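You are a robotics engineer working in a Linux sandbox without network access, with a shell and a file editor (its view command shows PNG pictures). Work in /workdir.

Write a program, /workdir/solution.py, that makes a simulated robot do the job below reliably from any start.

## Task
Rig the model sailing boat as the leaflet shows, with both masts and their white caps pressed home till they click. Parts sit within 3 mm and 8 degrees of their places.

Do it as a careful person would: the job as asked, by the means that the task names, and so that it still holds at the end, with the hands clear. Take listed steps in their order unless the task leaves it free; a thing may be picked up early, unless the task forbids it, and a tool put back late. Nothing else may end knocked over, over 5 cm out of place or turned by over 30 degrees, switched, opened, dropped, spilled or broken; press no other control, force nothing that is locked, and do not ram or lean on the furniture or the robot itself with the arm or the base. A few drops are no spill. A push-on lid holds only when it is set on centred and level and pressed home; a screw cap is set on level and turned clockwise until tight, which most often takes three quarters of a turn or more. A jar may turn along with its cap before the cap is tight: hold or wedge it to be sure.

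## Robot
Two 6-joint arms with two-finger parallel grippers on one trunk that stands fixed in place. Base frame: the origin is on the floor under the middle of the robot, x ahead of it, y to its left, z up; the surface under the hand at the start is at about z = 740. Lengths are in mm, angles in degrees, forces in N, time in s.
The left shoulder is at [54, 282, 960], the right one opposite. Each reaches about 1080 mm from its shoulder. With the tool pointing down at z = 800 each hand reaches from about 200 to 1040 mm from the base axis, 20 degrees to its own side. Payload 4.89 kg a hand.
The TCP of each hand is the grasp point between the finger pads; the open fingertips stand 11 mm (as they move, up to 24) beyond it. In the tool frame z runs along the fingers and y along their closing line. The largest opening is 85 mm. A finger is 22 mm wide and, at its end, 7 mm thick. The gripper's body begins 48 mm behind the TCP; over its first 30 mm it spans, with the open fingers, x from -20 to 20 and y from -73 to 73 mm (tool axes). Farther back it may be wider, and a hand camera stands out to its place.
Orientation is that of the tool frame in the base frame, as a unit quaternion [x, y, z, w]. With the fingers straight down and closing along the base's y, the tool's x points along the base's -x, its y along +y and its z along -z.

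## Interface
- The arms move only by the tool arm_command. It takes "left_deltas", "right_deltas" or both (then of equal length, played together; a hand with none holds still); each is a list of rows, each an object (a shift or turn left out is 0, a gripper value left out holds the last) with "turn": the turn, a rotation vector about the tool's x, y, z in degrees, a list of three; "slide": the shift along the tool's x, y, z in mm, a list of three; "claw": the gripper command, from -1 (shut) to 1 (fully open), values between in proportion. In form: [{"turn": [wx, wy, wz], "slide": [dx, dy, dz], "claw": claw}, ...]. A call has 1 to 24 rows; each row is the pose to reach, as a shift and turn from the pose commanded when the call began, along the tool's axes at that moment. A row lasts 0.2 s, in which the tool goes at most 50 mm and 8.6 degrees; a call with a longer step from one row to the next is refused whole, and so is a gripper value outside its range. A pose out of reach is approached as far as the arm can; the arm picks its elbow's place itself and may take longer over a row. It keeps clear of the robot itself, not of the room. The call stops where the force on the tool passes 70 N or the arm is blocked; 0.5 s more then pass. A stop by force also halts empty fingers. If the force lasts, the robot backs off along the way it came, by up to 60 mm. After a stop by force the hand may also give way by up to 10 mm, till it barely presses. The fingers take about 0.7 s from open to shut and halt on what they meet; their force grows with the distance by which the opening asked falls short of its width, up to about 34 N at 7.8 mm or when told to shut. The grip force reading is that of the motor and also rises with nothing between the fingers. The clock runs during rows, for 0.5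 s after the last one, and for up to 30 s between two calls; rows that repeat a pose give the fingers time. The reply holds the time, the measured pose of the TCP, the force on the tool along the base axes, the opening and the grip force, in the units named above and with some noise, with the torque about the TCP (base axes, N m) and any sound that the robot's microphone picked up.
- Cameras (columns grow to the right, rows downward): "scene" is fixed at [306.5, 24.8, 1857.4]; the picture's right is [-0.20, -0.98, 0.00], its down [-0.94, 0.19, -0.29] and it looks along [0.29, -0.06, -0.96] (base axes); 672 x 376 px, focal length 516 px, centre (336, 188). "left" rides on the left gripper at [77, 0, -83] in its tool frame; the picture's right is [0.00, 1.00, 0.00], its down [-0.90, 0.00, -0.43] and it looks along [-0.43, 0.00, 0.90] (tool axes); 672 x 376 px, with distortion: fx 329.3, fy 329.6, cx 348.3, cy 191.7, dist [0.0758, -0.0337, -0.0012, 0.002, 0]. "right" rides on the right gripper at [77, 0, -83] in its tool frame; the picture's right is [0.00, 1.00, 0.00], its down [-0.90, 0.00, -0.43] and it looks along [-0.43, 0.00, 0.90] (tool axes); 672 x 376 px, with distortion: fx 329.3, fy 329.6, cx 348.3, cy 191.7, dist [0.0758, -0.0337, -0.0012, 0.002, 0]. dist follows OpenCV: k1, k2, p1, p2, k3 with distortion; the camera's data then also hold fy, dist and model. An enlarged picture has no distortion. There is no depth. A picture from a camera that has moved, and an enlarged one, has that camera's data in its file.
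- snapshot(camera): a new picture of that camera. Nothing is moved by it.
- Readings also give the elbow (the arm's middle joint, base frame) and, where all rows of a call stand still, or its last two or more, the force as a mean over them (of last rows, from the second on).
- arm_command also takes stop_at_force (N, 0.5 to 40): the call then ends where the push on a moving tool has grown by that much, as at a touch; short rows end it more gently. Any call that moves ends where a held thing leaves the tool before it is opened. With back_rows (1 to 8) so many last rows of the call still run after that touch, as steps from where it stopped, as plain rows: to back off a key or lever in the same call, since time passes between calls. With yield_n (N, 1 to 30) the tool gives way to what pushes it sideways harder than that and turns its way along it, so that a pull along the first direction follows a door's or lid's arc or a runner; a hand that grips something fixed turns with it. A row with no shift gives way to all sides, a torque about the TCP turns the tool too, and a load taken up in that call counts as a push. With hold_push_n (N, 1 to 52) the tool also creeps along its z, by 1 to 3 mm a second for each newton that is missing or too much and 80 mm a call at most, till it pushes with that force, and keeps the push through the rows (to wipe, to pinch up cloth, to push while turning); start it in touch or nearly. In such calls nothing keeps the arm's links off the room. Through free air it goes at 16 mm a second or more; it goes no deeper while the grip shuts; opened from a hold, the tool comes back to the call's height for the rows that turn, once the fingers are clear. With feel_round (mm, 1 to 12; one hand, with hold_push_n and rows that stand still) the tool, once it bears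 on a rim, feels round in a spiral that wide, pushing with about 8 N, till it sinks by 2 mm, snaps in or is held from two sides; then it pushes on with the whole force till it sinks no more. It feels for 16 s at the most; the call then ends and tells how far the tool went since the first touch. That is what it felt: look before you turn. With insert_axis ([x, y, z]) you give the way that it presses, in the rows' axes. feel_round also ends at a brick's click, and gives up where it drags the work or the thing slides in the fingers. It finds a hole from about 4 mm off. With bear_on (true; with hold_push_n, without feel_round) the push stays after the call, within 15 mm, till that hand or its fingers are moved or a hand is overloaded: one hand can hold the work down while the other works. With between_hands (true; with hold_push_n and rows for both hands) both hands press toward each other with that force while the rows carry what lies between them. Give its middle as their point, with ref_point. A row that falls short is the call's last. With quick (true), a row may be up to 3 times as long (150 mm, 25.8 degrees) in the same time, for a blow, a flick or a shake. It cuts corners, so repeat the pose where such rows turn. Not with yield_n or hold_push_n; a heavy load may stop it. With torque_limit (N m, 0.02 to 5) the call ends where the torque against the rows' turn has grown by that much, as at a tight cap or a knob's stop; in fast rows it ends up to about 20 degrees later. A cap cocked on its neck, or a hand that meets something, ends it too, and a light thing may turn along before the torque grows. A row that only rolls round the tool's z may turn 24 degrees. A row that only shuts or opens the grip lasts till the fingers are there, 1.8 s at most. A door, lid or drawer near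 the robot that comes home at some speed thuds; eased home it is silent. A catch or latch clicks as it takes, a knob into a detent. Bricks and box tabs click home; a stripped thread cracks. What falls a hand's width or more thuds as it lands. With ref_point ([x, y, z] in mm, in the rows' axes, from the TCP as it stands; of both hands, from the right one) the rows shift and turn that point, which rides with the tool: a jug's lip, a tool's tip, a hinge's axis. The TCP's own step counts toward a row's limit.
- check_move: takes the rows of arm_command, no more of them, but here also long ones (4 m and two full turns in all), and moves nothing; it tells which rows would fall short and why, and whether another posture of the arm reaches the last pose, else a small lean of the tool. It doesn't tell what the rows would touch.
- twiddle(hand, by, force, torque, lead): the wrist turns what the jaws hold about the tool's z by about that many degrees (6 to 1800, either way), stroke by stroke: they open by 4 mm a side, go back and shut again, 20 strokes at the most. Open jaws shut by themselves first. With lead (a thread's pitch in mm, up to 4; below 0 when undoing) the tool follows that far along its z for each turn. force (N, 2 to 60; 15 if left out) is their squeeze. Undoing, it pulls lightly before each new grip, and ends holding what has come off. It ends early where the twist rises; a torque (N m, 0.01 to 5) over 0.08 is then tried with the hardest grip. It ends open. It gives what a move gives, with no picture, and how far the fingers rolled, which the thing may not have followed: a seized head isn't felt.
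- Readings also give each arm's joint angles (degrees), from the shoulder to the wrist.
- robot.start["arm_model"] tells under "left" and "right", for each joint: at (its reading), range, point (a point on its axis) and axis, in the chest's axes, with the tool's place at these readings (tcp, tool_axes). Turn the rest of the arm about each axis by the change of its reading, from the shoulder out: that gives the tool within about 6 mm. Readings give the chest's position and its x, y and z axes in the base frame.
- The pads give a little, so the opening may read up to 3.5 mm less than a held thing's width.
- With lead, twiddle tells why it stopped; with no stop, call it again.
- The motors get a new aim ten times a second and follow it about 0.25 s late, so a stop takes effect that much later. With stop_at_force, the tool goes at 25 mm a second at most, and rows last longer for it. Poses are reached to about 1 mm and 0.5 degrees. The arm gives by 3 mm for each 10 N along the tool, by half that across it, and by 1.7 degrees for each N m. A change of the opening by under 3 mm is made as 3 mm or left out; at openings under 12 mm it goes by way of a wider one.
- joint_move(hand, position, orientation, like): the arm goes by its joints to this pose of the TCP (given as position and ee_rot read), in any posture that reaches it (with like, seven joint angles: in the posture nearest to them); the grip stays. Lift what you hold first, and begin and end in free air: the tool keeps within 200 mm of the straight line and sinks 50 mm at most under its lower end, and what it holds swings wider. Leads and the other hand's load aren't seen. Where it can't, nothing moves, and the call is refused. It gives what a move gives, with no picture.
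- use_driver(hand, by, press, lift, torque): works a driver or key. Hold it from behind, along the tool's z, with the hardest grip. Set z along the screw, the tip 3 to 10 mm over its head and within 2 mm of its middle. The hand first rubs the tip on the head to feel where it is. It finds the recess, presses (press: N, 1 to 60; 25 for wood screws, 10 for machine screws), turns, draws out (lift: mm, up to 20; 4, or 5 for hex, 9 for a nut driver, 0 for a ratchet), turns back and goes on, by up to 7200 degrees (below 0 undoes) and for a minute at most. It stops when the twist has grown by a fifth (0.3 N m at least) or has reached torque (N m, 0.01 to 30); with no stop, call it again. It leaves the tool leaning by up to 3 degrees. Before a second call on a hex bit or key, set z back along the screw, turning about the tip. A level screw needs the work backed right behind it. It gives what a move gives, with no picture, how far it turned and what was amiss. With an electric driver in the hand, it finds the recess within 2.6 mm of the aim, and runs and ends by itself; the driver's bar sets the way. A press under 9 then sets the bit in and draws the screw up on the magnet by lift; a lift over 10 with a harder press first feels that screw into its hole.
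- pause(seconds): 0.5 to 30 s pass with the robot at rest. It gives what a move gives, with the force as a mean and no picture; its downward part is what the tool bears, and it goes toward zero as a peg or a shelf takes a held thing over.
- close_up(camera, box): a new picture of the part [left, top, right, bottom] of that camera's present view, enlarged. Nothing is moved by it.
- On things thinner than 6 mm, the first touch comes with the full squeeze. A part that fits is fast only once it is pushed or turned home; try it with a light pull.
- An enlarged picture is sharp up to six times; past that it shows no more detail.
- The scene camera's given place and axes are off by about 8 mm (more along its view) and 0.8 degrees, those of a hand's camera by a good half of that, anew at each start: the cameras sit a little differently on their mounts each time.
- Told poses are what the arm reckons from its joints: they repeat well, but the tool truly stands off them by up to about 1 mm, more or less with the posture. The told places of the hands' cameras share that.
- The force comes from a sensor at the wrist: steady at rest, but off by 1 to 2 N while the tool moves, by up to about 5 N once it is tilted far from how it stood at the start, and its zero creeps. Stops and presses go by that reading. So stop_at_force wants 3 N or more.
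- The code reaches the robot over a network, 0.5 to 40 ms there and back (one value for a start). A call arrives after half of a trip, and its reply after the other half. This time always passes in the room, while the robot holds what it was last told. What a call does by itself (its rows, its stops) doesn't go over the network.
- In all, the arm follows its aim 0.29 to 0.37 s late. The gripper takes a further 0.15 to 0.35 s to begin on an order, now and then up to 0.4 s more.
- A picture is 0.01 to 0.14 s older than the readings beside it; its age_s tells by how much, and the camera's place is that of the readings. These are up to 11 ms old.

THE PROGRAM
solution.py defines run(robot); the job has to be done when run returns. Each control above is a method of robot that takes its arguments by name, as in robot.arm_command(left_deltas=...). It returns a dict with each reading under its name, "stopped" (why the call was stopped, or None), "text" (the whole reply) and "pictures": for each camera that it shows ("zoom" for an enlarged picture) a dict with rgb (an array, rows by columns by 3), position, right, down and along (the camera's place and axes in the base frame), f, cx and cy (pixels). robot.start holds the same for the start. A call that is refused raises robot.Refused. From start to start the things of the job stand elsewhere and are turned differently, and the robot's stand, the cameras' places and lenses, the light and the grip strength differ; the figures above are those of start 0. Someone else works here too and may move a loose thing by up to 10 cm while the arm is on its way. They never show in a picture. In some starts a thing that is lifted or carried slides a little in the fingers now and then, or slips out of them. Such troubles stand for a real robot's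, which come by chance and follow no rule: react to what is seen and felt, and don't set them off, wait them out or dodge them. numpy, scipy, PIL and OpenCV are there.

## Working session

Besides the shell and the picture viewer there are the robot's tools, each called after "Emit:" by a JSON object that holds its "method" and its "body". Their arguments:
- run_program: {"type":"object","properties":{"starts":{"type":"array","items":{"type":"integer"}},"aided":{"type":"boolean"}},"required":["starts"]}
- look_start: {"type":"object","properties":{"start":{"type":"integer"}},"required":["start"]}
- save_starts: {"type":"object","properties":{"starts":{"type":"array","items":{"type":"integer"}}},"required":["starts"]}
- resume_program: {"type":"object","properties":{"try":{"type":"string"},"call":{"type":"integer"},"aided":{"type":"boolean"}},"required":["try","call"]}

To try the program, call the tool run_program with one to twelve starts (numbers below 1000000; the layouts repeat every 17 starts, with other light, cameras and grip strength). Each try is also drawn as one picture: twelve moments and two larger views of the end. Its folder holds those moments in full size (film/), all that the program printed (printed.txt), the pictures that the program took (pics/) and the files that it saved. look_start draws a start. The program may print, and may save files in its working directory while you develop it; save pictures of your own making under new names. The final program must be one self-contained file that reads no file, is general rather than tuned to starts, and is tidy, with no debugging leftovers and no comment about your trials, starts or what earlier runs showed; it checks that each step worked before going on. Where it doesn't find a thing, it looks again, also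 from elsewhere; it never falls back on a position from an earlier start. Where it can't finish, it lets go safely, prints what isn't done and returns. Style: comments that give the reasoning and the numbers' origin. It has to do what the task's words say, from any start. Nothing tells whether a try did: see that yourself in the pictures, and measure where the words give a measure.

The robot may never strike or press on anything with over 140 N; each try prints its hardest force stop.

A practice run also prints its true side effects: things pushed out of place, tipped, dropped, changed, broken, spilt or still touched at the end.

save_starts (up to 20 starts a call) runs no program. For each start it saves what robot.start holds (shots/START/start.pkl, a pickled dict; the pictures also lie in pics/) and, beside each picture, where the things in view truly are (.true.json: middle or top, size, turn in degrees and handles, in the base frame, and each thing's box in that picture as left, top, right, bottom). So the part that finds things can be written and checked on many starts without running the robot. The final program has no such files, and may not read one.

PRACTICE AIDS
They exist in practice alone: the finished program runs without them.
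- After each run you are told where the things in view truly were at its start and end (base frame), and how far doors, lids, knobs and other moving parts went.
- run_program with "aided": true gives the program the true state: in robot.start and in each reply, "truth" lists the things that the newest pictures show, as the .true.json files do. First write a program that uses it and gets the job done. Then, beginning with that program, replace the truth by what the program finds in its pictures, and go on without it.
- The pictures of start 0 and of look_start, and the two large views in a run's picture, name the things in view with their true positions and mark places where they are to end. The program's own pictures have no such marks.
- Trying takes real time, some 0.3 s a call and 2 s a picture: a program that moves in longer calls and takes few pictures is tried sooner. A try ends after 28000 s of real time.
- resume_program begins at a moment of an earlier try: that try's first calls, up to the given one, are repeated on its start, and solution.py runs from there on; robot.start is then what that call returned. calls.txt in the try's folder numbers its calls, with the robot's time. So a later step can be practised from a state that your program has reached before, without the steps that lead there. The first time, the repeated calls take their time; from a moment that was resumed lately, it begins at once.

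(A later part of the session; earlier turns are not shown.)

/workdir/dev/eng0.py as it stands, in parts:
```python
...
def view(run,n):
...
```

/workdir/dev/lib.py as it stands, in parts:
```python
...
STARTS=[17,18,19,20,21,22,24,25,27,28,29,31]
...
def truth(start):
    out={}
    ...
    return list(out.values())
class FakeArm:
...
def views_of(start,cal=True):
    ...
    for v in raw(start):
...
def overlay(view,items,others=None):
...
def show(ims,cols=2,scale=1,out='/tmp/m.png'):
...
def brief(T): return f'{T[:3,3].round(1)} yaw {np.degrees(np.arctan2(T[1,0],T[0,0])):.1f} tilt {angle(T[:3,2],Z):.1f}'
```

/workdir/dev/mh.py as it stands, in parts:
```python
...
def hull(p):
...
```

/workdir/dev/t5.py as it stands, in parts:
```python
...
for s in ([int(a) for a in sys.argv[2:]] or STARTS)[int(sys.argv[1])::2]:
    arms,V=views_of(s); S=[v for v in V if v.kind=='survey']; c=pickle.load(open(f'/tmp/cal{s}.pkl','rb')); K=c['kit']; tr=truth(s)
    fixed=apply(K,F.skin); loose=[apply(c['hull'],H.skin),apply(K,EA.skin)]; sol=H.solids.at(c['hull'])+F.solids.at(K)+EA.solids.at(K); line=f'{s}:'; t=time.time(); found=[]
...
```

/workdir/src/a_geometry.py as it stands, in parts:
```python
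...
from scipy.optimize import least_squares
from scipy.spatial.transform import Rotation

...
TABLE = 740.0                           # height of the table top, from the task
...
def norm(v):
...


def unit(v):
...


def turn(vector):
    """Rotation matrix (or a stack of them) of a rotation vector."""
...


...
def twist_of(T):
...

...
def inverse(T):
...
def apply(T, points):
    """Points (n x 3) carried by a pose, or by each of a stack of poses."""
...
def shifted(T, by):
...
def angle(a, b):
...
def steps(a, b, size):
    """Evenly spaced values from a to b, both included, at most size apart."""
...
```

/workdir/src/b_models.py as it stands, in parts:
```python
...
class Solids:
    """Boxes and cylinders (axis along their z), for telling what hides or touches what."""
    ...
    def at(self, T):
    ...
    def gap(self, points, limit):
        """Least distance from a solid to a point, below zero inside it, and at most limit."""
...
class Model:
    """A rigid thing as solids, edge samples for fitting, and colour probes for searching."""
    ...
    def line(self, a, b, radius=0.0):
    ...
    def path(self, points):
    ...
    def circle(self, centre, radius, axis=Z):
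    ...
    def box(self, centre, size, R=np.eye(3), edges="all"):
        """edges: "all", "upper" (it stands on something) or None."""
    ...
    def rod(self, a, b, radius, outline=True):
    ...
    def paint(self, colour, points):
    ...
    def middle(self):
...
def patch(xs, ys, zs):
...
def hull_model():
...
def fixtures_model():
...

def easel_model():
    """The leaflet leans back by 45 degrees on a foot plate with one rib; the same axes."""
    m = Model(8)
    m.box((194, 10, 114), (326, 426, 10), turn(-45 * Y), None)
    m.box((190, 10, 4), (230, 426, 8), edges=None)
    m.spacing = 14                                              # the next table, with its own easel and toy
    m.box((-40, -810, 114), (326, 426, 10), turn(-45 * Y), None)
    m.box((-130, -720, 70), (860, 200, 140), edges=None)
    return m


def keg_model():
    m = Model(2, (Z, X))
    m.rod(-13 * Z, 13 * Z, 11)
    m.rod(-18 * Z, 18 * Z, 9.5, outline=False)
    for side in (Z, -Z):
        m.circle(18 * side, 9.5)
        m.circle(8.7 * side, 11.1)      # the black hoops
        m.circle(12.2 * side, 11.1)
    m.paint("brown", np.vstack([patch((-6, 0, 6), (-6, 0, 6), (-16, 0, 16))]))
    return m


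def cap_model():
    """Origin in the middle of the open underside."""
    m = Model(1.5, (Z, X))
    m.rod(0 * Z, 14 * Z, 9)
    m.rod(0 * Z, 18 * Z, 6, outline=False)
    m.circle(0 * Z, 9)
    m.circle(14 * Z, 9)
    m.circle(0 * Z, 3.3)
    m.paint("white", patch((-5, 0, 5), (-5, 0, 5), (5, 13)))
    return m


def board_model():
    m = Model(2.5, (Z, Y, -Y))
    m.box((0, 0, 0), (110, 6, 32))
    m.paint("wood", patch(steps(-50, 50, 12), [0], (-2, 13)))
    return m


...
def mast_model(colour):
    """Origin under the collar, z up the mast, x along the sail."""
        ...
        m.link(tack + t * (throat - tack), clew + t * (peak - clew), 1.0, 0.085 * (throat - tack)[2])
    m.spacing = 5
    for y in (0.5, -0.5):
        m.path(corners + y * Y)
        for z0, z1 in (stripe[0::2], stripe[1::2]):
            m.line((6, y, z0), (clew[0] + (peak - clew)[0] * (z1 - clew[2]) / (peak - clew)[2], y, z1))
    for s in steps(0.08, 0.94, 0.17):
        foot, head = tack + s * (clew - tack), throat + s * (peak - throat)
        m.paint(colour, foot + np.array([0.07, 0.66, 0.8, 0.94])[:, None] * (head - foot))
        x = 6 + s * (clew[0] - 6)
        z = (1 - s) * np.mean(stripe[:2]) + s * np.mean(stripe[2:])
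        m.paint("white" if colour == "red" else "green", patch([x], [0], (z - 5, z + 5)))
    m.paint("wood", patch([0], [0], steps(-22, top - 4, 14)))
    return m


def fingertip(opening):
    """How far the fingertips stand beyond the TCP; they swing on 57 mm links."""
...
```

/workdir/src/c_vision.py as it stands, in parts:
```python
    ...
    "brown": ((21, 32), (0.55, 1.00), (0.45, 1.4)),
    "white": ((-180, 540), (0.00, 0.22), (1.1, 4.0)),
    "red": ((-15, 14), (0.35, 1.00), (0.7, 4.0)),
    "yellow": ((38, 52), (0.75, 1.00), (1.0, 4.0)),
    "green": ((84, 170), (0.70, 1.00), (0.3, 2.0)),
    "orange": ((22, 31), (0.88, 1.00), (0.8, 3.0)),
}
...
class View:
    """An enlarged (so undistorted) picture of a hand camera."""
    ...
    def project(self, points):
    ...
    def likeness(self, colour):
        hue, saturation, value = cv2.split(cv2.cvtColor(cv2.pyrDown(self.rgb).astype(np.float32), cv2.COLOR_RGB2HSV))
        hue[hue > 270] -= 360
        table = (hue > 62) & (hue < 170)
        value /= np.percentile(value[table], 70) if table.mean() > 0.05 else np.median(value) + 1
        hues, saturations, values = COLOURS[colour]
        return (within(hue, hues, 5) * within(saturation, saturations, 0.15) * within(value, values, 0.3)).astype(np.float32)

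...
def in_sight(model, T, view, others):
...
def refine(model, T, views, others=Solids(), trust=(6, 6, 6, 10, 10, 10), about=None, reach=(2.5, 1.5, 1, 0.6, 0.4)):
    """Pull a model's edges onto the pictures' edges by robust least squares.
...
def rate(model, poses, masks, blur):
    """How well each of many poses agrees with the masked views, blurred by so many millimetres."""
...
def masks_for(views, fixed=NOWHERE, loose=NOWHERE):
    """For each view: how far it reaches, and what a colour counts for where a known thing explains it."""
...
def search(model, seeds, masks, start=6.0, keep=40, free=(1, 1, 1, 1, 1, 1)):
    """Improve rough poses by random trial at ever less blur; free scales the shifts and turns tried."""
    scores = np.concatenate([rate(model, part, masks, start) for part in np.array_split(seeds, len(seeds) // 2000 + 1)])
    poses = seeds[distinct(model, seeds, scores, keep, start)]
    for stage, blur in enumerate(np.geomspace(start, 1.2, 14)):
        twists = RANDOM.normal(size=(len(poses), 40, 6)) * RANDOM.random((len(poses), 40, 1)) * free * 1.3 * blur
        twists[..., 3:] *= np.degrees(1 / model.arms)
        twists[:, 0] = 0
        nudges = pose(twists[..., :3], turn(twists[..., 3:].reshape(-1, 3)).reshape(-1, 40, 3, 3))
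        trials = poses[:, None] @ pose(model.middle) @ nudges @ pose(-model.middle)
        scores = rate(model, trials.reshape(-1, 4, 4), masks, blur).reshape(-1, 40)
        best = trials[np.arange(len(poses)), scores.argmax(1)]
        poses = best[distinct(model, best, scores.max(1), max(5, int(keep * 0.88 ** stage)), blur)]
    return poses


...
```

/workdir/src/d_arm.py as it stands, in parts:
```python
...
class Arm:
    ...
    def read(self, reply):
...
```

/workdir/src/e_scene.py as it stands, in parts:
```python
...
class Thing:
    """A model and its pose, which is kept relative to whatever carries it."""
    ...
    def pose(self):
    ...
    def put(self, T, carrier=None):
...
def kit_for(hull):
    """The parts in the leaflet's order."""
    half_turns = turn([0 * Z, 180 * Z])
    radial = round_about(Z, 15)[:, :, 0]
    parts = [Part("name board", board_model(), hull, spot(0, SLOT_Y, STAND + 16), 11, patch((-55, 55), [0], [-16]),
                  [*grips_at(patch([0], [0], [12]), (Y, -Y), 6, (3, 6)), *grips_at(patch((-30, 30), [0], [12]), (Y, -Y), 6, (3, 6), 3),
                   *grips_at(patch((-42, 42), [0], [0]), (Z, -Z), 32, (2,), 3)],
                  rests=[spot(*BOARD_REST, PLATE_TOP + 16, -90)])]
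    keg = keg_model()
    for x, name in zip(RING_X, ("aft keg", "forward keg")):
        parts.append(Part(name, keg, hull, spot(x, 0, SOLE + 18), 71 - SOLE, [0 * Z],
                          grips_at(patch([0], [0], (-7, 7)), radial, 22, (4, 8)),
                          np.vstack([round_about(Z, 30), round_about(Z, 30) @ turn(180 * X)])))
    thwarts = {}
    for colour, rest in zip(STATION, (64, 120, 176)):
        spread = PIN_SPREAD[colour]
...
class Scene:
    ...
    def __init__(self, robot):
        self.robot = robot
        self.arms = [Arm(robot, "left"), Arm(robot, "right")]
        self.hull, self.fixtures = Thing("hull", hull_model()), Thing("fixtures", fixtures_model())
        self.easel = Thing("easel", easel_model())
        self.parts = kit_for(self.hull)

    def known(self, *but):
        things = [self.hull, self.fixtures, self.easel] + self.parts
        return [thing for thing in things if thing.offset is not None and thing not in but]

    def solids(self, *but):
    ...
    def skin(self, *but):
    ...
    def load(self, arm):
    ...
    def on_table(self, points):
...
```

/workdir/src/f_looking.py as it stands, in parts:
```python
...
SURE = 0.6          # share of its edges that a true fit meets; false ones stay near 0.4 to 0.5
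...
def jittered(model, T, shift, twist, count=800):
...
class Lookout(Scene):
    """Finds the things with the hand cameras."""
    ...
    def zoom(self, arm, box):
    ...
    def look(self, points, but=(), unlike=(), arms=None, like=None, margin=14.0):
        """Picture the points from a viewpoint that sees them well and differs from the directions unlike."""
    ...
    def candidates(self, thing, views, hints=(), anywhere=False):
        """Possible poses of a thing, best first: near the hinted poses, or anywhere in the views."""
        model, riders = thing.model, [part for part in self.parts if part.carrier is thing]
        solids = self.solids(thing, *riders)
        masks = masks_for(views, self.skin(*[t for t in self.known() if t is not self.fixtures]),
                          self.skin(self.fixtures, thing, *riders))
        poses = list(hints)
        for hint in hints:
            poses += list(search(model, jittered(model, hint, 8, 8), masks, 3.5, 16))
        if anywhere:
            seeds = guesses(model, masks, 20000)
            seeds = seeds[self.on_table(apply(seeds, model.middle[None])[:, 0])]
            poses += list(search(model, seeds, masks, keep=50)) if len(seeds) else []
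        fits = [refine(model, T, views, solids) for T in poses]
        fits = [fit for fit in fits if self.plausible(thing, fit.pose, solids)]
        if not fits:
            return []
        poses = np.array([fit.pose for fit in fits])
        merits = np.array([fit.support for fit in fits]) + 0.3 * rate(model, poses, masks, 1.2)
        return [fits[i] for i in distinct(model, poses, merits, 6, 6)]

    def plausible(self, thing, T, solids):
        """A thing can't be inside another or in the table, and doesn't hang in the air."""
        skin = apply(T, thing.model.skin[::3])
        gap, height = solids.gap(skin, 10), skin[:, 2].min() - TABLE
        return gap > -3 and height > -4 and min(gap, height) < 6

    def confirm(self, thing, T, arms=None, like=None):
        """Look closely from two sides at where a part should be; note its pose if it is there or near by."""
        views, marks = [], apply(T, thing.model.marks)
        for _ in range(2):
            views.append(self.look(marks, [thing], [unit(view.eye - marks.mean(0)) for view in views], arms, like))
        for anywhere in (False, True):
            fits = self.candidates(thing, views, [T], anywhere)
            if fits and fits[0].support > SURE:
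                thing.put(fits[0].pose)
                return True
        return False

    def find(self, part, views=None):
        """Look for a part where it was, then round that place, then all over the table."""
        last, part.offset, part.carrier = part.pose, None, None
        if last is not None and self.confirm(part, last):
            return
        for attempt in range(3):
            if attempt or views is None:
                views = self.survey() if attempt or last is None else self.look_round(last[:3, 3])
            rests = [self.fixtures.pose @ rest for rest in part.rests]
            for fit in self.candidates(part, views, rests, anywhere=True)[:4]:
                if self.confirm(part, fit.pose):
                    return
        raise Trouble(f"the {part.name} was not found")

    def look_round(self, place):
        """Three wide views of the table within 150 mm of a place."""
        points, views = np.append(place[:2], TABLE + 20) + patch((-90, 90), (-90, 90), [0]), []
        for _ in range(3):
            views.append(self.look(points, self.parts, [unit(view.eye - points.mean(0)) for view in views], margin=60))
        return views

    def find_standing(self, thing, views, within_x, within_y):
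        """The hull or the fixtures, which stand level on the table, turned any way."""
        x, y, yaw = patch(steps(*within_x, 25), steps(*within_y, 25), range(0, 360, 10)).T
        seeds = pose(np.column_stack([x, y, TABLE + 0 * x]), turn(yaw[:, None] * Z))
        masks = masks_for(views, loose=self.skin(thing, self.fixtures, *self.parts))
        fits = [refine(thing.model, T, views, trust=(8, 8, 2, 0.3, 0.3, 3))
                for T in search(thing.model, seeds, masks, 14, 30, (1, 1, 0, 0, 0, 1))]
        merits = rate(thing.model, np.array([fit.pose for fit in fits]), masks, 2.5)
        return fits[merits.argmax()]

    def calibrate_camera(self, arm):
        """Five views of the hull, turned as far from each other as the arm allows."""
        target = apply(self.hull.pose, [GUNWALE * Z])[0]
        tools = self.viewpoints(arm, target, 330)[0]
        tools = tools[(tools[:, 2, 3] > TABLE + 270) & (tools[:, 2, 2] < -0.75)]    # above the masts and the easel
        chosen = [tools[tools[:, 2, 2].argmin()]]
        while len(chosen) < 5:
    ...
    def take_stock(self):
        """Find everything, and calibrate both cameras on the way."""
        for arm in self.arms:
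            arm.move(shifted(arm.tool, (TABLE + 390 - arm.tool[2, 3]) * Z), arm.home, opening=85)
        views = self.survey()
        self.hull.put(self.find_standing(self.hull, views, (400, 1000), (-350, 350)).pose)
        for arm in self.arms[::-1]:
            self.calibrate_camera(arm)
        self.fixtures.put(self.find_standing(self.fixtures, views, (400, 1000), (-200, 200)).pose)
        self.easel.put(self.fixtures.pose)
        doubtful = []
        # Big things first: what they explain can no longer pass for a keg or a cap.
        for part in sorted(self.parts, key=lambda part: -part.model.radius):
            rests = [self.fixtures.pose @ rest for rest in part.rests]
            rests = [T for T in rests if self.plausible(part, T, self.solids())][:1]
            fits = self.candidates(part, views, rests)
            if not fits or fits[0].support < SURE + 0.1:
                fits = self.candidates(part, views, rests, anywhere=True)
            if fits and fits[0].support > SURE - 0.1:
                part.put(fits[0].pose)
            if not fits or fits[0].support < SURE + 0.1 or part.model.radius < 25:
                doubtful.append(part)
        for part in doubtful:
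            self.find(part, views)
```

```bash
cd /workdir && cat >> dev/lib.py <<'E'
def logged(run):
    d=glob.glob(f'/workdir/runs/{run}*')[0]; L=pickle.load(open(d+'/views.pkl','rb')); fs=sorted(glob.glob(d+'/pics/*zoom.png'),key=lambda f:int(os.path.basename(f).split('_')[0])); out=[]
    for l,f in zip(L,fs[len(fs)-len(L):] if len(fs)>len(L)+1 else fs):
        a=FakeArm(l['side']); a.tool=l['tool']; a.opening=l['opening']; a.camera_error=[x for x in L if x['side']==l['side']][-1]['err']
        v=View(dict(rgb=cv2.imread(f)[:,:,::-1],f=l['f'],cx=l['centre'][0]+.5,cy=l['centre'][1]+.5,position=l['told'][:3,3],right=l['told'][:3,0],down=l['told'][:3,1],along=l['told'][:3,2]),a); v.things=l['things']; v.n=len(out); out.append(v)
    return out
def plain(v): return v.rgb[:,:,::-1].copy()
E
cd dev; cat > t8.py <<'E'
from lib import *
V=logged('014_start18'); m=mast_model('red'); y=mast_model('yellow'); E=easel_model(); K=V[-1].things['fixtures']
T=V[-1].things['mainsail']; U=V[-1].things['foresail']
print(brief(T),T[:3,1])
show([overlay(V[90],[(m,T)]),overlay(V[91],[(m,T)]),overlay(V[96],[(y,U)]),overlay(V[97],[(y,U)]),plain(V[106]),plain(V[107]),plain(V[108]),plain(V[109])],2,.9)
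E
python t8.py
```

```text
[700.8 312.2 769.7] yaw 141.8 tilt 93.0 [ 0.03  0.04 -1.  ]
```

View /tmp/m.png

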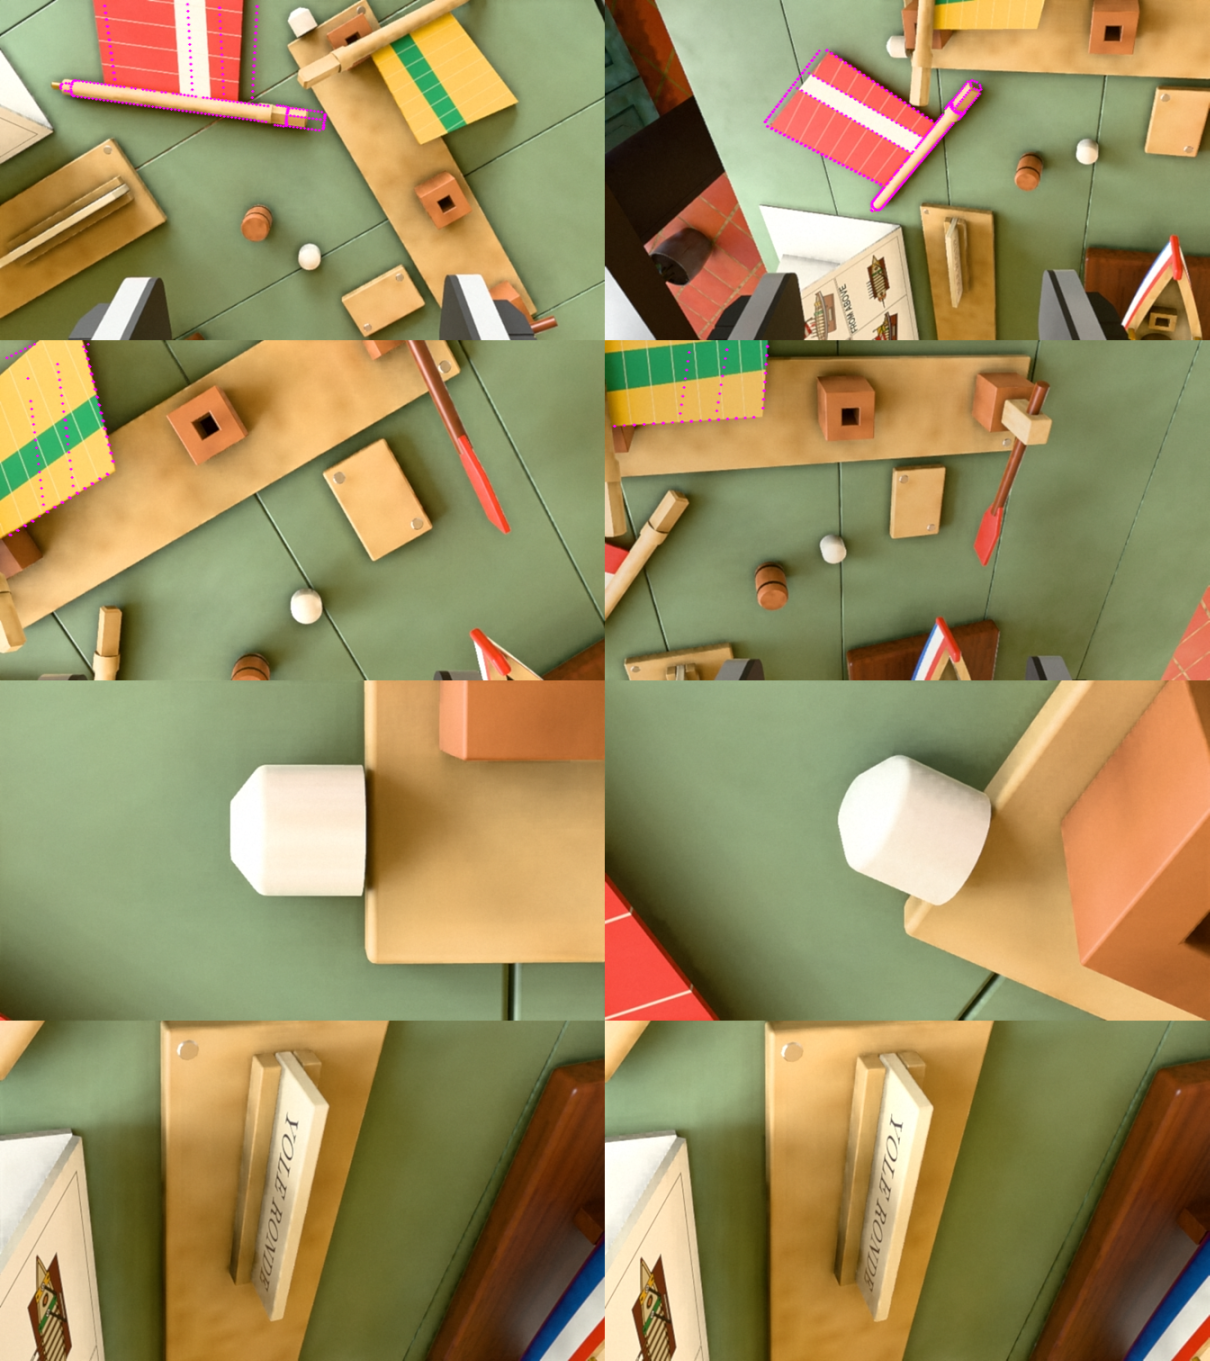

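```bash
cd /workdir/dev; cat > t8.py <<'E'
from lib import *
V=logged('014_start18'); m=mast_model('red'); y=mast_model('yellow'); E=easel_model(); K=V[-1].things['fixtures']; F=fixtures_model(); H=hull_model()
T=V[-1].things['mainsail']; S=V[:20]; masks=masks_for(S)
seeds=np.concatenate([jittered(m,shifted(T,-23*Z),20,5,3000)]); P=search(m,seeds,masks); f=refine(m,P[0],S); print(f.support,brief(f.pose),rate(m,P,masks,1.2))
sk=apply(f.pose,m.skin)
for n,mm,U in (('e',E,K),('f',F,K),('h',H,V[-1].things['hull'])):
    so=mm.solids.at(U); print(n,[(i,round(so[[i]].gap(sk,10),1)) for i in range(len(so.rounds)) if so[[i]].gap(sk,10)<5])
print(sk[:,2].min(), apply(inverse(K),sk).min(0),apply(inverse(K),sk).max(0))
E_=Model(6); E_.box((194, 10, 114), (326, 426, 10), turn(-45 * Y)); E_.box((190, 10, 4), (230, 426, 8)); E_.box((-40, -810, 114), (326, 426, 10), turn(-45 * Y))
show([overlay(V[i],[(E_,K)]) for i in (0,1,2,3,4,5,6,7,91)],3,.7)
E
python t8.py
```

```text
0.830182590428872 [693.8 299.9 748.1] yaw 141.7 tilt 90.7 [2.15 2.13 2.1  2.09]
e [(0, np.float64(-4.7)), (1, np.float64(-3.5))]
f []
h []
740.2186018937517 [ -32.17 -377.73   -1.21] [ 204.27 -189.03   14.89]
```

View /tmp/m.png

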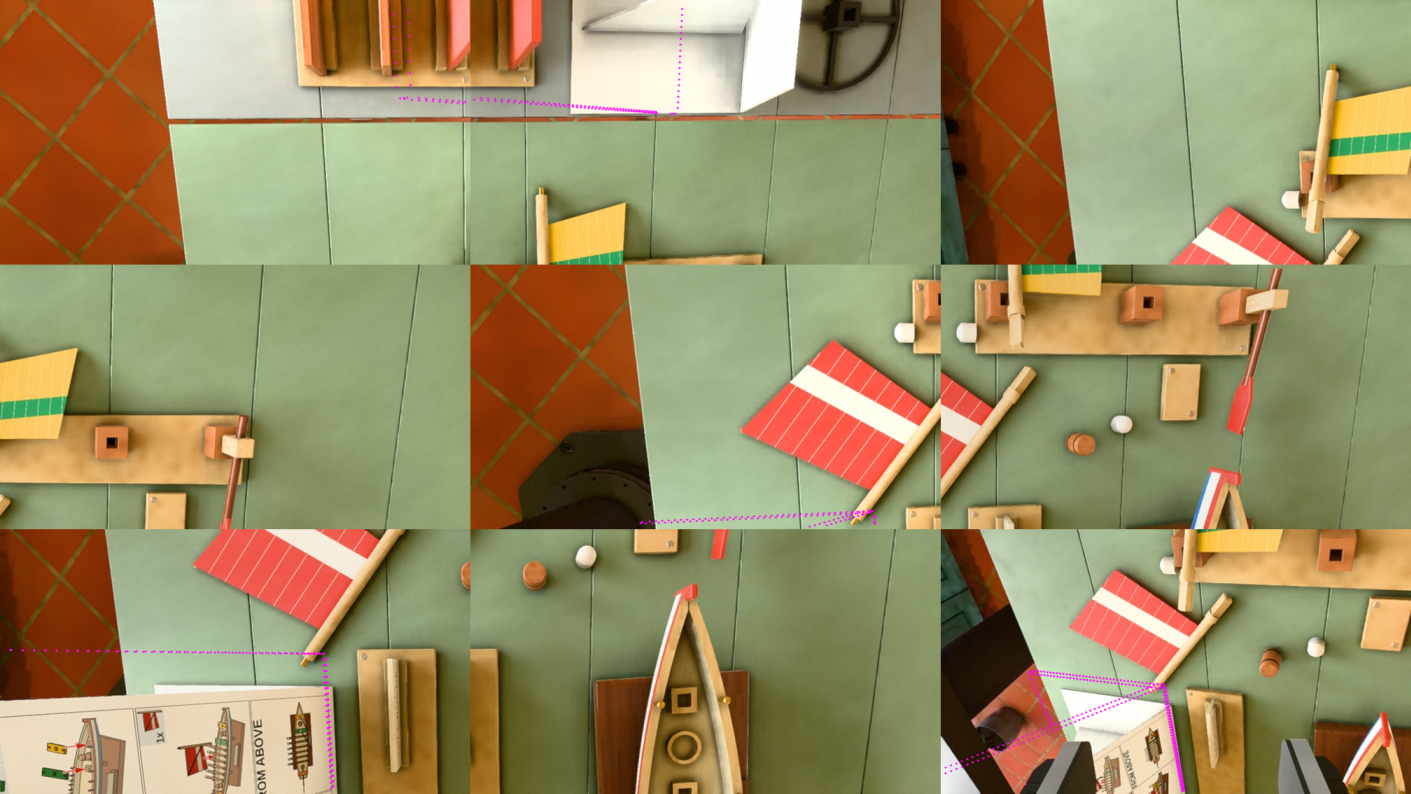

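```bash
cd /workdir/dev; cat > t9.py <<'E'
from lib import *
# fit each straight edge of the sheet separately, in kit axes
def fitline(S,K,a,b,n1,n2,r=45):
    m=Model(5); m.line(a,b); m.skin=np.array([a,b],float); best=[]
    g=patch(steps(-r,r,1.5),steps(-15,15,1.5)) if 0 else np.array(list(itertools.product(steps(-r,r,1.5),steps(-12,12,1.5))))
    P=shifted(K,(g[:,:1]*n1+g[:,1:]*n2)@K[:3,:3].T); m.paint('white',np.zeros((1,3))+1e4); sc=rate(m,P,masks_for(S),1.5)
    i=np.argsort(-sc); return g[i[0]],sc[i[0]]
u=unit([1,0,1]); nn=unit([-1,0,1]); c=np.array([194,10,114.])+5*nn
for s in STARTS:
    arms,V=views_of(s); K=pickle.load(open(f'/tmp/cal{s}.pkl','rb'))['kit']; S=V
    r=[fitline(S,K,c-150*u+y*Y,c+100*u+y*Y,Y,nn) for y in (-213,213)]+[fitline(S,K,c+k*u-150*Y,c+k*u+170*Y,u,nn,25) for k in (-163,163)]
    print(s,*[f'{g} {x:.1f}' for g,x in r])
E
python t9.py
```

```text
17 [16.5 10.5] 0.8 [-1.5  3. ] 0.8 [4.41 0.  ] 1.5 [-25. -12.] 0.0
18 [36. 12.] 1.1 [31.5  7.5] 0.9 [-2.94  4.5 ] 1.3 [8.82 0.  ] 0.0
19 [ 6. -6.] 0.9 [-13.5  10.5] 1.1 [2.94 1.5 ] 1.5 [-25. -12.] 0.0
20 [-13.5   9. ] 0.8 [-33.  12.] 1.0 [ 4.41 -1.5 ] 1.2 [-25. -12.] 0.0
21 [ 7.5 -7.5] 0.9 [-10.5  12. ] 1.2 [2.94 0.  ] 1.5 [-25. -12.] 0.0
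22 [ 6.  -4.5] 0.8 [-13.5  12. ] 1.1 [2.94 0.  ] 1.4 [-25. -12.] 0.0
24 [12.   7.5] 1.2 [-13.5   9. ] 1.1 [4.41 3.  ] 1.4 [-25. -12.] 0.0
25 [16.5  6. ] 0.8 [-4.5 12. ] 1.1 [ 2.94 -4.5 ] 1.4 [-25. -12.] 0.0
27 [ 42. -12.] 1.1 [21.   7.5] 1.0 [8.82 4.5 ] 1.4 [-25. -12.] 0.0
28 [15. 12.] 0.8 [-6. 12.] 0.9 [ 1.47 -1.5 ] 1.4 [-25. -12.] 0.0
29 [12.  3.] 1.1 [-6. 12.] 0.9 [ 0. -6.] 1.3 [-25. -12.] 0.0
31 [27.   7.5] 1.1 [12.  6.] 1.0 [ 5.88 -3.  ] 1.4 [-25. -12.] 0.0
```

```bash
cd /workdir && python - <<'E'
s=open('/workdir/src/b_models.py').read()
old=s[s.index("def easel_model():"):s.index("def keg_model")]
s=s.replace(old,'''def easel_model():
    """The leaflet leans back on a foot plate, about opposite the tray; the fixtures' axes."""
    m = Model(8)
    sheet = pose((78, 0, 4), turn(-47 * Y))
    m.path(apply(sheet, [(290, -202, 0), (0, -202, 0), (0, 202, 0), (290, 202, 0)]))
    m.box(apply(sheet, [(158, 0, -3)])[0], (316, 406, 8), sheet[:3, :3], None)
    m.box((172, 0, 3), (190, 406, 6), edges=None)
    m.paint("table", patch(steps(100, 240, 35), (-225, 225), [0]))
    return m


def neighbour_model():
    """The next table adjoins the mast holder's end, with its own easel and toy; it is left alone."""
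    m = Model(14)
    m.box((-130, -654, 118), (860, 100, 236), edges=None)
    return m


''')
old=s[s.index("def cap_model():"):s.index("def board_model")]
s=s.replace(old,'''def cap_model():
    """Origin in the middle of the open underside; the top is a blunt cone."""
    m = Model(1.5, (Z, X))
    m.rod(0 * Z, 14 * Z, 9)
    m.rod(12 * Z, 19 * Z, 4.4, outline=False)
    for z, radius in ((0.2, 8.9), (0, 3.3), (14.2, 8.9), (19, 4.4)):
        m.circle(z * Z, radius)
    m.paint("white", patch((-5, 0, 5), (-5, 0, 5), (5, 13)))
    return m


''')
s=s.replace('''        m.paint(colour, foot + np.array([0.07, 0.66, 0.8, 0.94])[:, None] * (head - foot))
        x = 6 + s * (clew[0] - 6)
        z = (1 - s) * np.mean(stripe[:2]) + s * np.mean(stripe[2:])
        m.paint("white" if colour == "red" else "green", patch([x], [0], (z - 5, z + 5)))
''','''        x = 6 + s * (clew[0] - 6)
        z = (1 - s) * np.mean(stripe[:2]) + s * np.mean(stripe[2:])
        if colour == "yellow":      # its stripe is the one colour that nothing else has
            m.paint("teal", patch([x], [0], (z - 5, z + 5)))
        m.paint(colour, foot + np.array([0.07, 0.66, 0.8, 0.94])[:, None] * (head - foot))
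        if colour == "red":
            m.paint("white", patch([x], [0], (z - 5, z + 5)))
''')
open('/workdir/src/b_models.py','w').write(s)
s=open('/workdir/src/c_vision.py').read()
s=s.replace('''    "green": ((84, 170), (0.70, 1.00), (0.3, 2.0)),
''','''    "green": ((84, 125), (0.70, 1.00), (0.3, 2.0)),
    "teal": ((132, 165), (0.55, 1.00), (0.4, 3.0)),
''').replace('''"yellow": ((38, 52), (0.75, 1.00), (1.0, 4.0))''','''"yellow": ((39, 52), (0.75, 1.00), (1.0, 4.0))''')
open('/workdir/src/c_vision.py','w').write(s)
s=open('/workdir/src/e_scene.py').read()
s=s.replace('''        self.easel = Thing("easel", easel_model())''','''        self.easel, self.neighbour = Thing("easel", easel_model()), Thing("next table", neighbour_model())''')
s=s.replace("self.fixtures, self.easel] +","self.fixtures, self.easel, self.neighbour] +")
s=s.replace('''32, (2,), 3)],
                  rests=''','''32, (2,), 3)],
                  half_turns, rests=''')
open('/workdir/src/e_scene.py','w').write(s)
s=open('/workdir/src/f_looking.py').read()
old=s[s.index("        self.easel.put(self.fixtures.pose)"):]
s=s.replace(old,'''        for part in self.spot_parts(views):
            self.find(part, views)

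    def spot_parts(self, views):
        """Note what the survey shows of the easel and the parts; returns those that need a closer look."""
        self.neighbour.put(self.fixtures.pose)
        seeds = self.fixtures.pose @ pose(patch(steps(-10, 10, 4), steps(-80, 80, 3), [0]))
        self.easel.put(seeds[rate(self.easel.model, seeds, masks_for(views), 3).argmax()])
        doubtful = []
        # Big things first: what they explain can no longer pass for a keg or a cap.
        for part in sorted(self.parts, key=lambda part: -part.model.radius):
            rests = [self.fixtures.pose @ rest for rest in part.rests]
            rests = [T for T in rests if self.plausible(part, T, self.solids())][:1]
            fits = self.candidates(part, views, rests)
            if not fits or fits[0].support < SURE + 0.1:
                fits = self.candidates(part, views, rests, anywhere=True)
            if fits and fits[0].support > SURE - 0.1:
                part.put(fits[0].pose)
            if not fits or fits[0].support < SURE + 0.1 or part.model.radius < 25:
                doubtful.append(part)
        return doubtful
''')
s=s.replace('''        skin = apply(T, thing.model.skin[::3])
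''','''        skin = apply(T, np.vstack([thing.model.skin[::3], thing.model.solids.frames[:, :3, 3]]))
''')
s=s.replace("poses += list(search(model, seeds, masks, keep=50))","poses += list(search(model, seeds, masks, 3 + model.radius / 20, 60))")
old=s[s.index('''        views, marks = [], apply(T, thing.model.marks)'''):s.index("    def find(self")]
s=s.replace(old,'''        for _ in range(3):
            views, marks = [], apply(T, thing.model.marks)
            for _ in range(2):
                views.append(self.look(marks, [thing], [unit(view.eye - marks.mean(0)) for view in views], arms, like))
            fits = self.candidates(thing, views, [T])
            if not fits or fits[0].support < SURE:
                fits = self.candidates(thing, views, [T], anywhere=True)
            if not fits or fits[0].support < SURE - 0.1:
                return False
            # A fit counts only where the pictures were aimed at it, and so show all of it.
            aimed = norm(apply(fits[0].pose, thing.model.marks).mean(0) - marks.mean(0)) < 12
            T = fits[0].pose
            if aimed and fits[0].support > SURE:
                thing.put(T)
                return True
            if aimed:
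                break
        return False

''')
open('/workdir/src/f_looking.py','w').write(s)
E
cat > dev/t5.py <<'E'
from lib import *
class R: start=pickle.load(open('/workdir/shots/0/start.pkl','rb'))
TN=lambda n:'sail' if n.endswith('sail') else 'pole' if 'pole' in n else n.split()[-1]
for s in ([int(a) for a in sys.argv[2:]] or STARTS)[int(sys.argv[1])::2]:
    arms,V=views_of(s); S=[v for v in V if v.kind=='survey']; c=pickle.load(open(f'/tmp/cal{s}.pkl','rb')); tr=truth(s); t=time.time()
    j=Lookout(R); j.hull.put(c['hull']); j.fixtures.put(j.find_standing(j.fixtures,S,(400,1000),(-200,200)).pose); line=f'{s}: {norm(j.fixtures.pose[:3,3]-c["kit"][:3,3]):.0f} {time.time()-t:.0f}s'
    d=j.spot_parts(S); line+=f' easel {apply(inverse(j.fixtures.pose),[j.easel.pose[:3,3]])[0,:2].round()}'
    for p in j.parts:
        if p.pose is None: line+=f' {p.name}:NONE'; continue
        D=min([norm(p.middle-t_['centre']) for t_ in tr if TN(p.name) in t_['name']]+[999]); sup=refine(p.model,p.pose,S,j.solids(p),reach=(.4,)).support
        if 'cap' in p.name: line+=f' cap{p.middle.round().astype(int)}{angle(p.pose[:3,2],Z):.0f}:{sup:.2f}'
        elif D>5 or sup<.7: line+=f' {p.name}:{sup:.2f}'+(f' D{D:.0f}' if D>5 else '')
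    print(line,'%.0fs'%(time.time()-t),flush=True)
E
cd dev; export OMP_NUM_THREADS=1; (python t5.py 0 > /tmp/a & python t5.py 1 > /tmp/b; wait; cat /tmp/a /tmp/b)
```

```text
17: 0 23s easel [-10.  24.] cap[ 683 -231  751]1:0.66 cap[ 468 -291  750]0:0.63 41s
19: 0 22s easel [-10.  -3.] forward keg:0.65 cap[ 470 -347  751]1:0.72 cap[ 750 -145  748]2:0.62 37s
21: 0 22s easel [-10.   0.] forward keg:0.66 cap[ 472 -227  750]0:0.65 cap[ 606 -120  749]1:0.58 40s
24: 0 21s easel [-10.  12.] yellow thwart:0.68 cap[ 789 -246  750]1:0.75 cap[ 828 -290  752]2:0.54 42s
27: 0 21s easel [-6. 36.] name board:0.81 D6 cap[851 241 749]1:0.66 cap[863 528 749]1:0.60 34s
29: 0 20s easel [-10.  18.] orange thwart:0.69 cap[ 478 -213  749]1:0.68 foresail's cap:NONE 38s
18: 2 24s easel [-10.  41.] name board:0.68 orange thwart:0.65 cap[811 264 746]178:0.65 cap[648 357 750]104:0.61 51s
20: 0 22s easel [-10.  -9.] name board:0.71 D17 cap[789 437 749]3:0.62 foresail's cap:NONE 36s
22: 0 21s easel [-10.  -3.] forward keg:0.67 D6 cap[ 457 -315  749]0:0.68 foresail's cap:NONE 31s
25: 0 21s easel [-10.   6.] cap[ 459 -185  749]1:0.66 cap[ 750 -373  751]45:0.51 41s
28: 0 22s easel [-10.  12.] name board:0.69 D13 forward keg:0.67 green thwart:0.70 mainsail's cap:NONE cap[544 323 746]167:0.53 40s
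31: 4 20s easel [-10.  30.] orange thwart:0.57 green thwart:0.61 yellow thwart:0.69 cap[ 312 -202  752]7:0.64 cap[ 682 -658  810]101:0.54 45s
```

```bash
cd /workdir/dev; cat > t10.py <<'E'
from lib import *
class R: start=pickle.load(open('/workdir/shots/0/start.pkl','rb'))
ims=[]
def crop(v,m,T,w=336,h=220):
    im=overlay(v,[(m,T)],sol); u=v.project(apply(T,m.middle[None]))[0][0]; x=int(np.clip(u[0]-w/2,0,672-w)); y=int(np.clip(u[1]-h/2,0,376-h)); return im[y:y+h,x:x+w]
for s in (20,28):
    arms,V=views_of(s); S=[v for v in V if v.kind=='survey']; c=pickle.load(open(f'/tmp/cal{s}.pkl','rb'))
    j=Lookout(R); j.hull.put(c['hull']); j.fixtures.put(c['kit']); b=j.parts[0]; T=c['kit']@b.rests[0]; sol=j.solids()
    f=j.candidates(b,S,[T]); print([(round(x.support,2),x.seen,twist_of(inverse(T)@x.pose)) for x in f])
    S.sort(key=lambda v:-in_sight(b.model,T,v,Solids()).sum()); ims+=[crop(v,b.model,U) for U in (T,f[0].pose) for v in S[:2]]
show(ims,4)
E
python t10.py
```

```text
[(np.float64(0.6), 342, array([-0.35,  1.13, -0.56,  2.22, -0.03,  0.2 ]))]
[(np.float64(0.69), 354, array([ 0.66,  0.81,  0.91, -0.77, -0.3 ,  0.11])), (np.float64(0.65), 298, array([-1.38, -7.95,  2.92, -0.96, -1.74,  0.26]))]
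```

View /tmp/m.png

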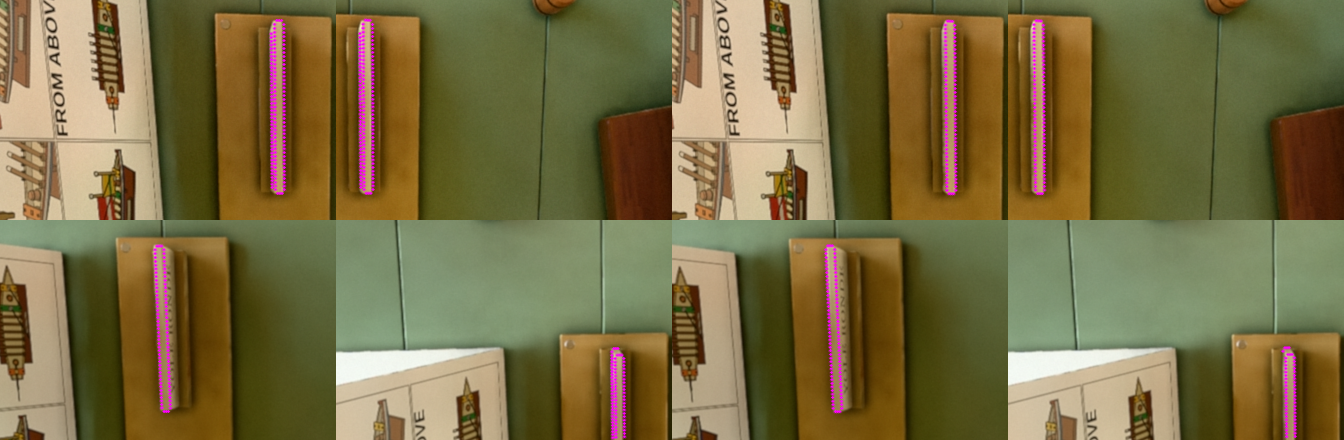

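```bash
cd /workdir && python - <<'E'
s=open('/workdir/src/c_vision.py').read()
s=s.replace('''"white": ((-180, 540), (0.00, 0.22), (1.1, 4.0))''','''"white": ((-90, 62), (0.00, 0.27), (1.0, 4.0))''')
s=s.replace('''        hue[hue > 270] -= 360
''','''        hue[hue > 270] -= 360
        hue[saturation < 0.09] = 40     # the hue of a grey is noise; the light is warm
''')
s=s.replace("max(5, int(keep * 0.88 ** stage))","max(5, int(keep * 0.9 ** stage))")
open('/workdir/src/c_vision.py','w').write(s)
s=open('/workdir/src/f_looking.py').read()
s=s.replace('''            seeds = seeds[self.on_table(apply(seeds, model.middle[None])[:, 0])]
''','''            middles, lowest = apply(seeds, model.middle[None])[:, 0], apply(seeds, model.marks)[..., 2].min(1)
            gaps = cKDTree(self.skin(thing, *riders)).query(middles, distance_upper_bound=model.radius + 5)[0]
            # Leave out guesses that are off the table, inside something or up in the air.
            seeds = seeds[self.on_table(middles) & (gaps > 0.7 * np.ptp(model.skin, axis=0).min() / 2)
                          & ((lowest < TABLE + 3) | np.isfinite(gaps))]
''')
s=s.replace('''        return [fits[i] for i in distinct''','''        for hint in hints:                                      # things mostly stay where they were
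            merits += 0.12 * (norm(apply(poses, model.marks) - apply(hint, model.marks)).mean(1) < 4)
        return [fits[i] for i in distinct''')
s=s.replace("        solids = self.solids(thing, *riders)\n","        solids = self.solids(thing, *riders)\n")
s=s.replace("if self.plausible(thing, fit.pose, solids)]","if self.plausible(thing, fit.pose, self.solids(thing, self.neighbour, *riders))]")
s=s.replace("patch(steps(-10, 10, 4), steps(-80, 80, 3), [0])","patch([0], steps(-80, 80, 3), [0])")
open('/workdir/src/f_looking.py','w').write(s)
s=open('/workdir/src/a_geometry.py').read()
s=s.replace("from scipy.spatial.transform","from scipy.spatial import cKDTree\nfrom scipy.spatial.transform")
open('/workdir/src/a_geometry.py','w').write(s)
E
sed -i 's/j.fixtures.put(j.find_standing(j.fixtures,S,(400,1000),(-200,200)).pose)/j.fixtures.put(c["kit"])/' dev/t5.py
cd dev; export OMP_NUM_THREADS=1; (python t5.py 0 > /tmp/a & python t5.py 1 > /tmp/b; wait; cat /tmp/a /tmp/b)
```

```text
17: 0 2s easel [ 0. 24.] cap[ 468 -291  750]0:0.64 cap[ 683 -231  746]180:0.70 20s
19: 0 2s easel [-0. -3.] forward keg:0.65 cap[ 470 -347  751]1:0.71 cap[ 750 -146  749]3:0.62 16s
21: 0 2s easel [ 0. -0.] forward keg:0.67 cap[ 472 -227  750]0:0.65 cap[ 605 -120  750]140:0.59 19s
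24: 0 2s easel [ 0. 12.] yellow thwart:0.68 foresail:NONE cap[ 789 -246  750]1:0.74 cap[ 657 -674  748]105:0.65 23s
27: 0 2s easel [ 0. 36.] cap[851 241 749]1:0.66 cap[863 528 749]2:0.60 18s
29: 0 2s easel [ 0. 18.] orange thwart:0.69 cap[ 478 -213  749]1:0.68 cap[ 663 -577  751]93:0.68 22s
18: 0 2s easel [ 0. 44.] name board:0.68 D27 orange thwart:0.65 cap[644 357 749]85:0.67 cap[811 264 746]179:0.64 25s
20: 0 2s easel [ 0. -9.] name board:0.61 steering oar:0.69 cap[789 437 749]3:0.63 cap[552 314 751]11:0.52 16s
22: 0 2s easel [ 0. -3.] forward keg:0.66 D8 cap[ 456 -315  749]1:0.67 cap[1031 -176  752]6:0.56 12s
25: 0 2s easel [0. 9.] cap[ 459 -185  749]1:0.66 cap[ 750 -372  748]94:0.58 23s
28: 0 2s easel [ 0. 12.] name board:0.69 forward keg:0.67 orange thwart:0.70 green thwart:0.68 cap[546 323 750]2:0.61 cap[764 314 749]2:0.57 25s
31: 0 2s easel [ 0. 33.] orange thwart:0.61 green thwart:0.61 yellow thwart:0.69 cap[ 698 -680  751]75:0.83 cap[ 311 -202  750]5:0.66 28s
```

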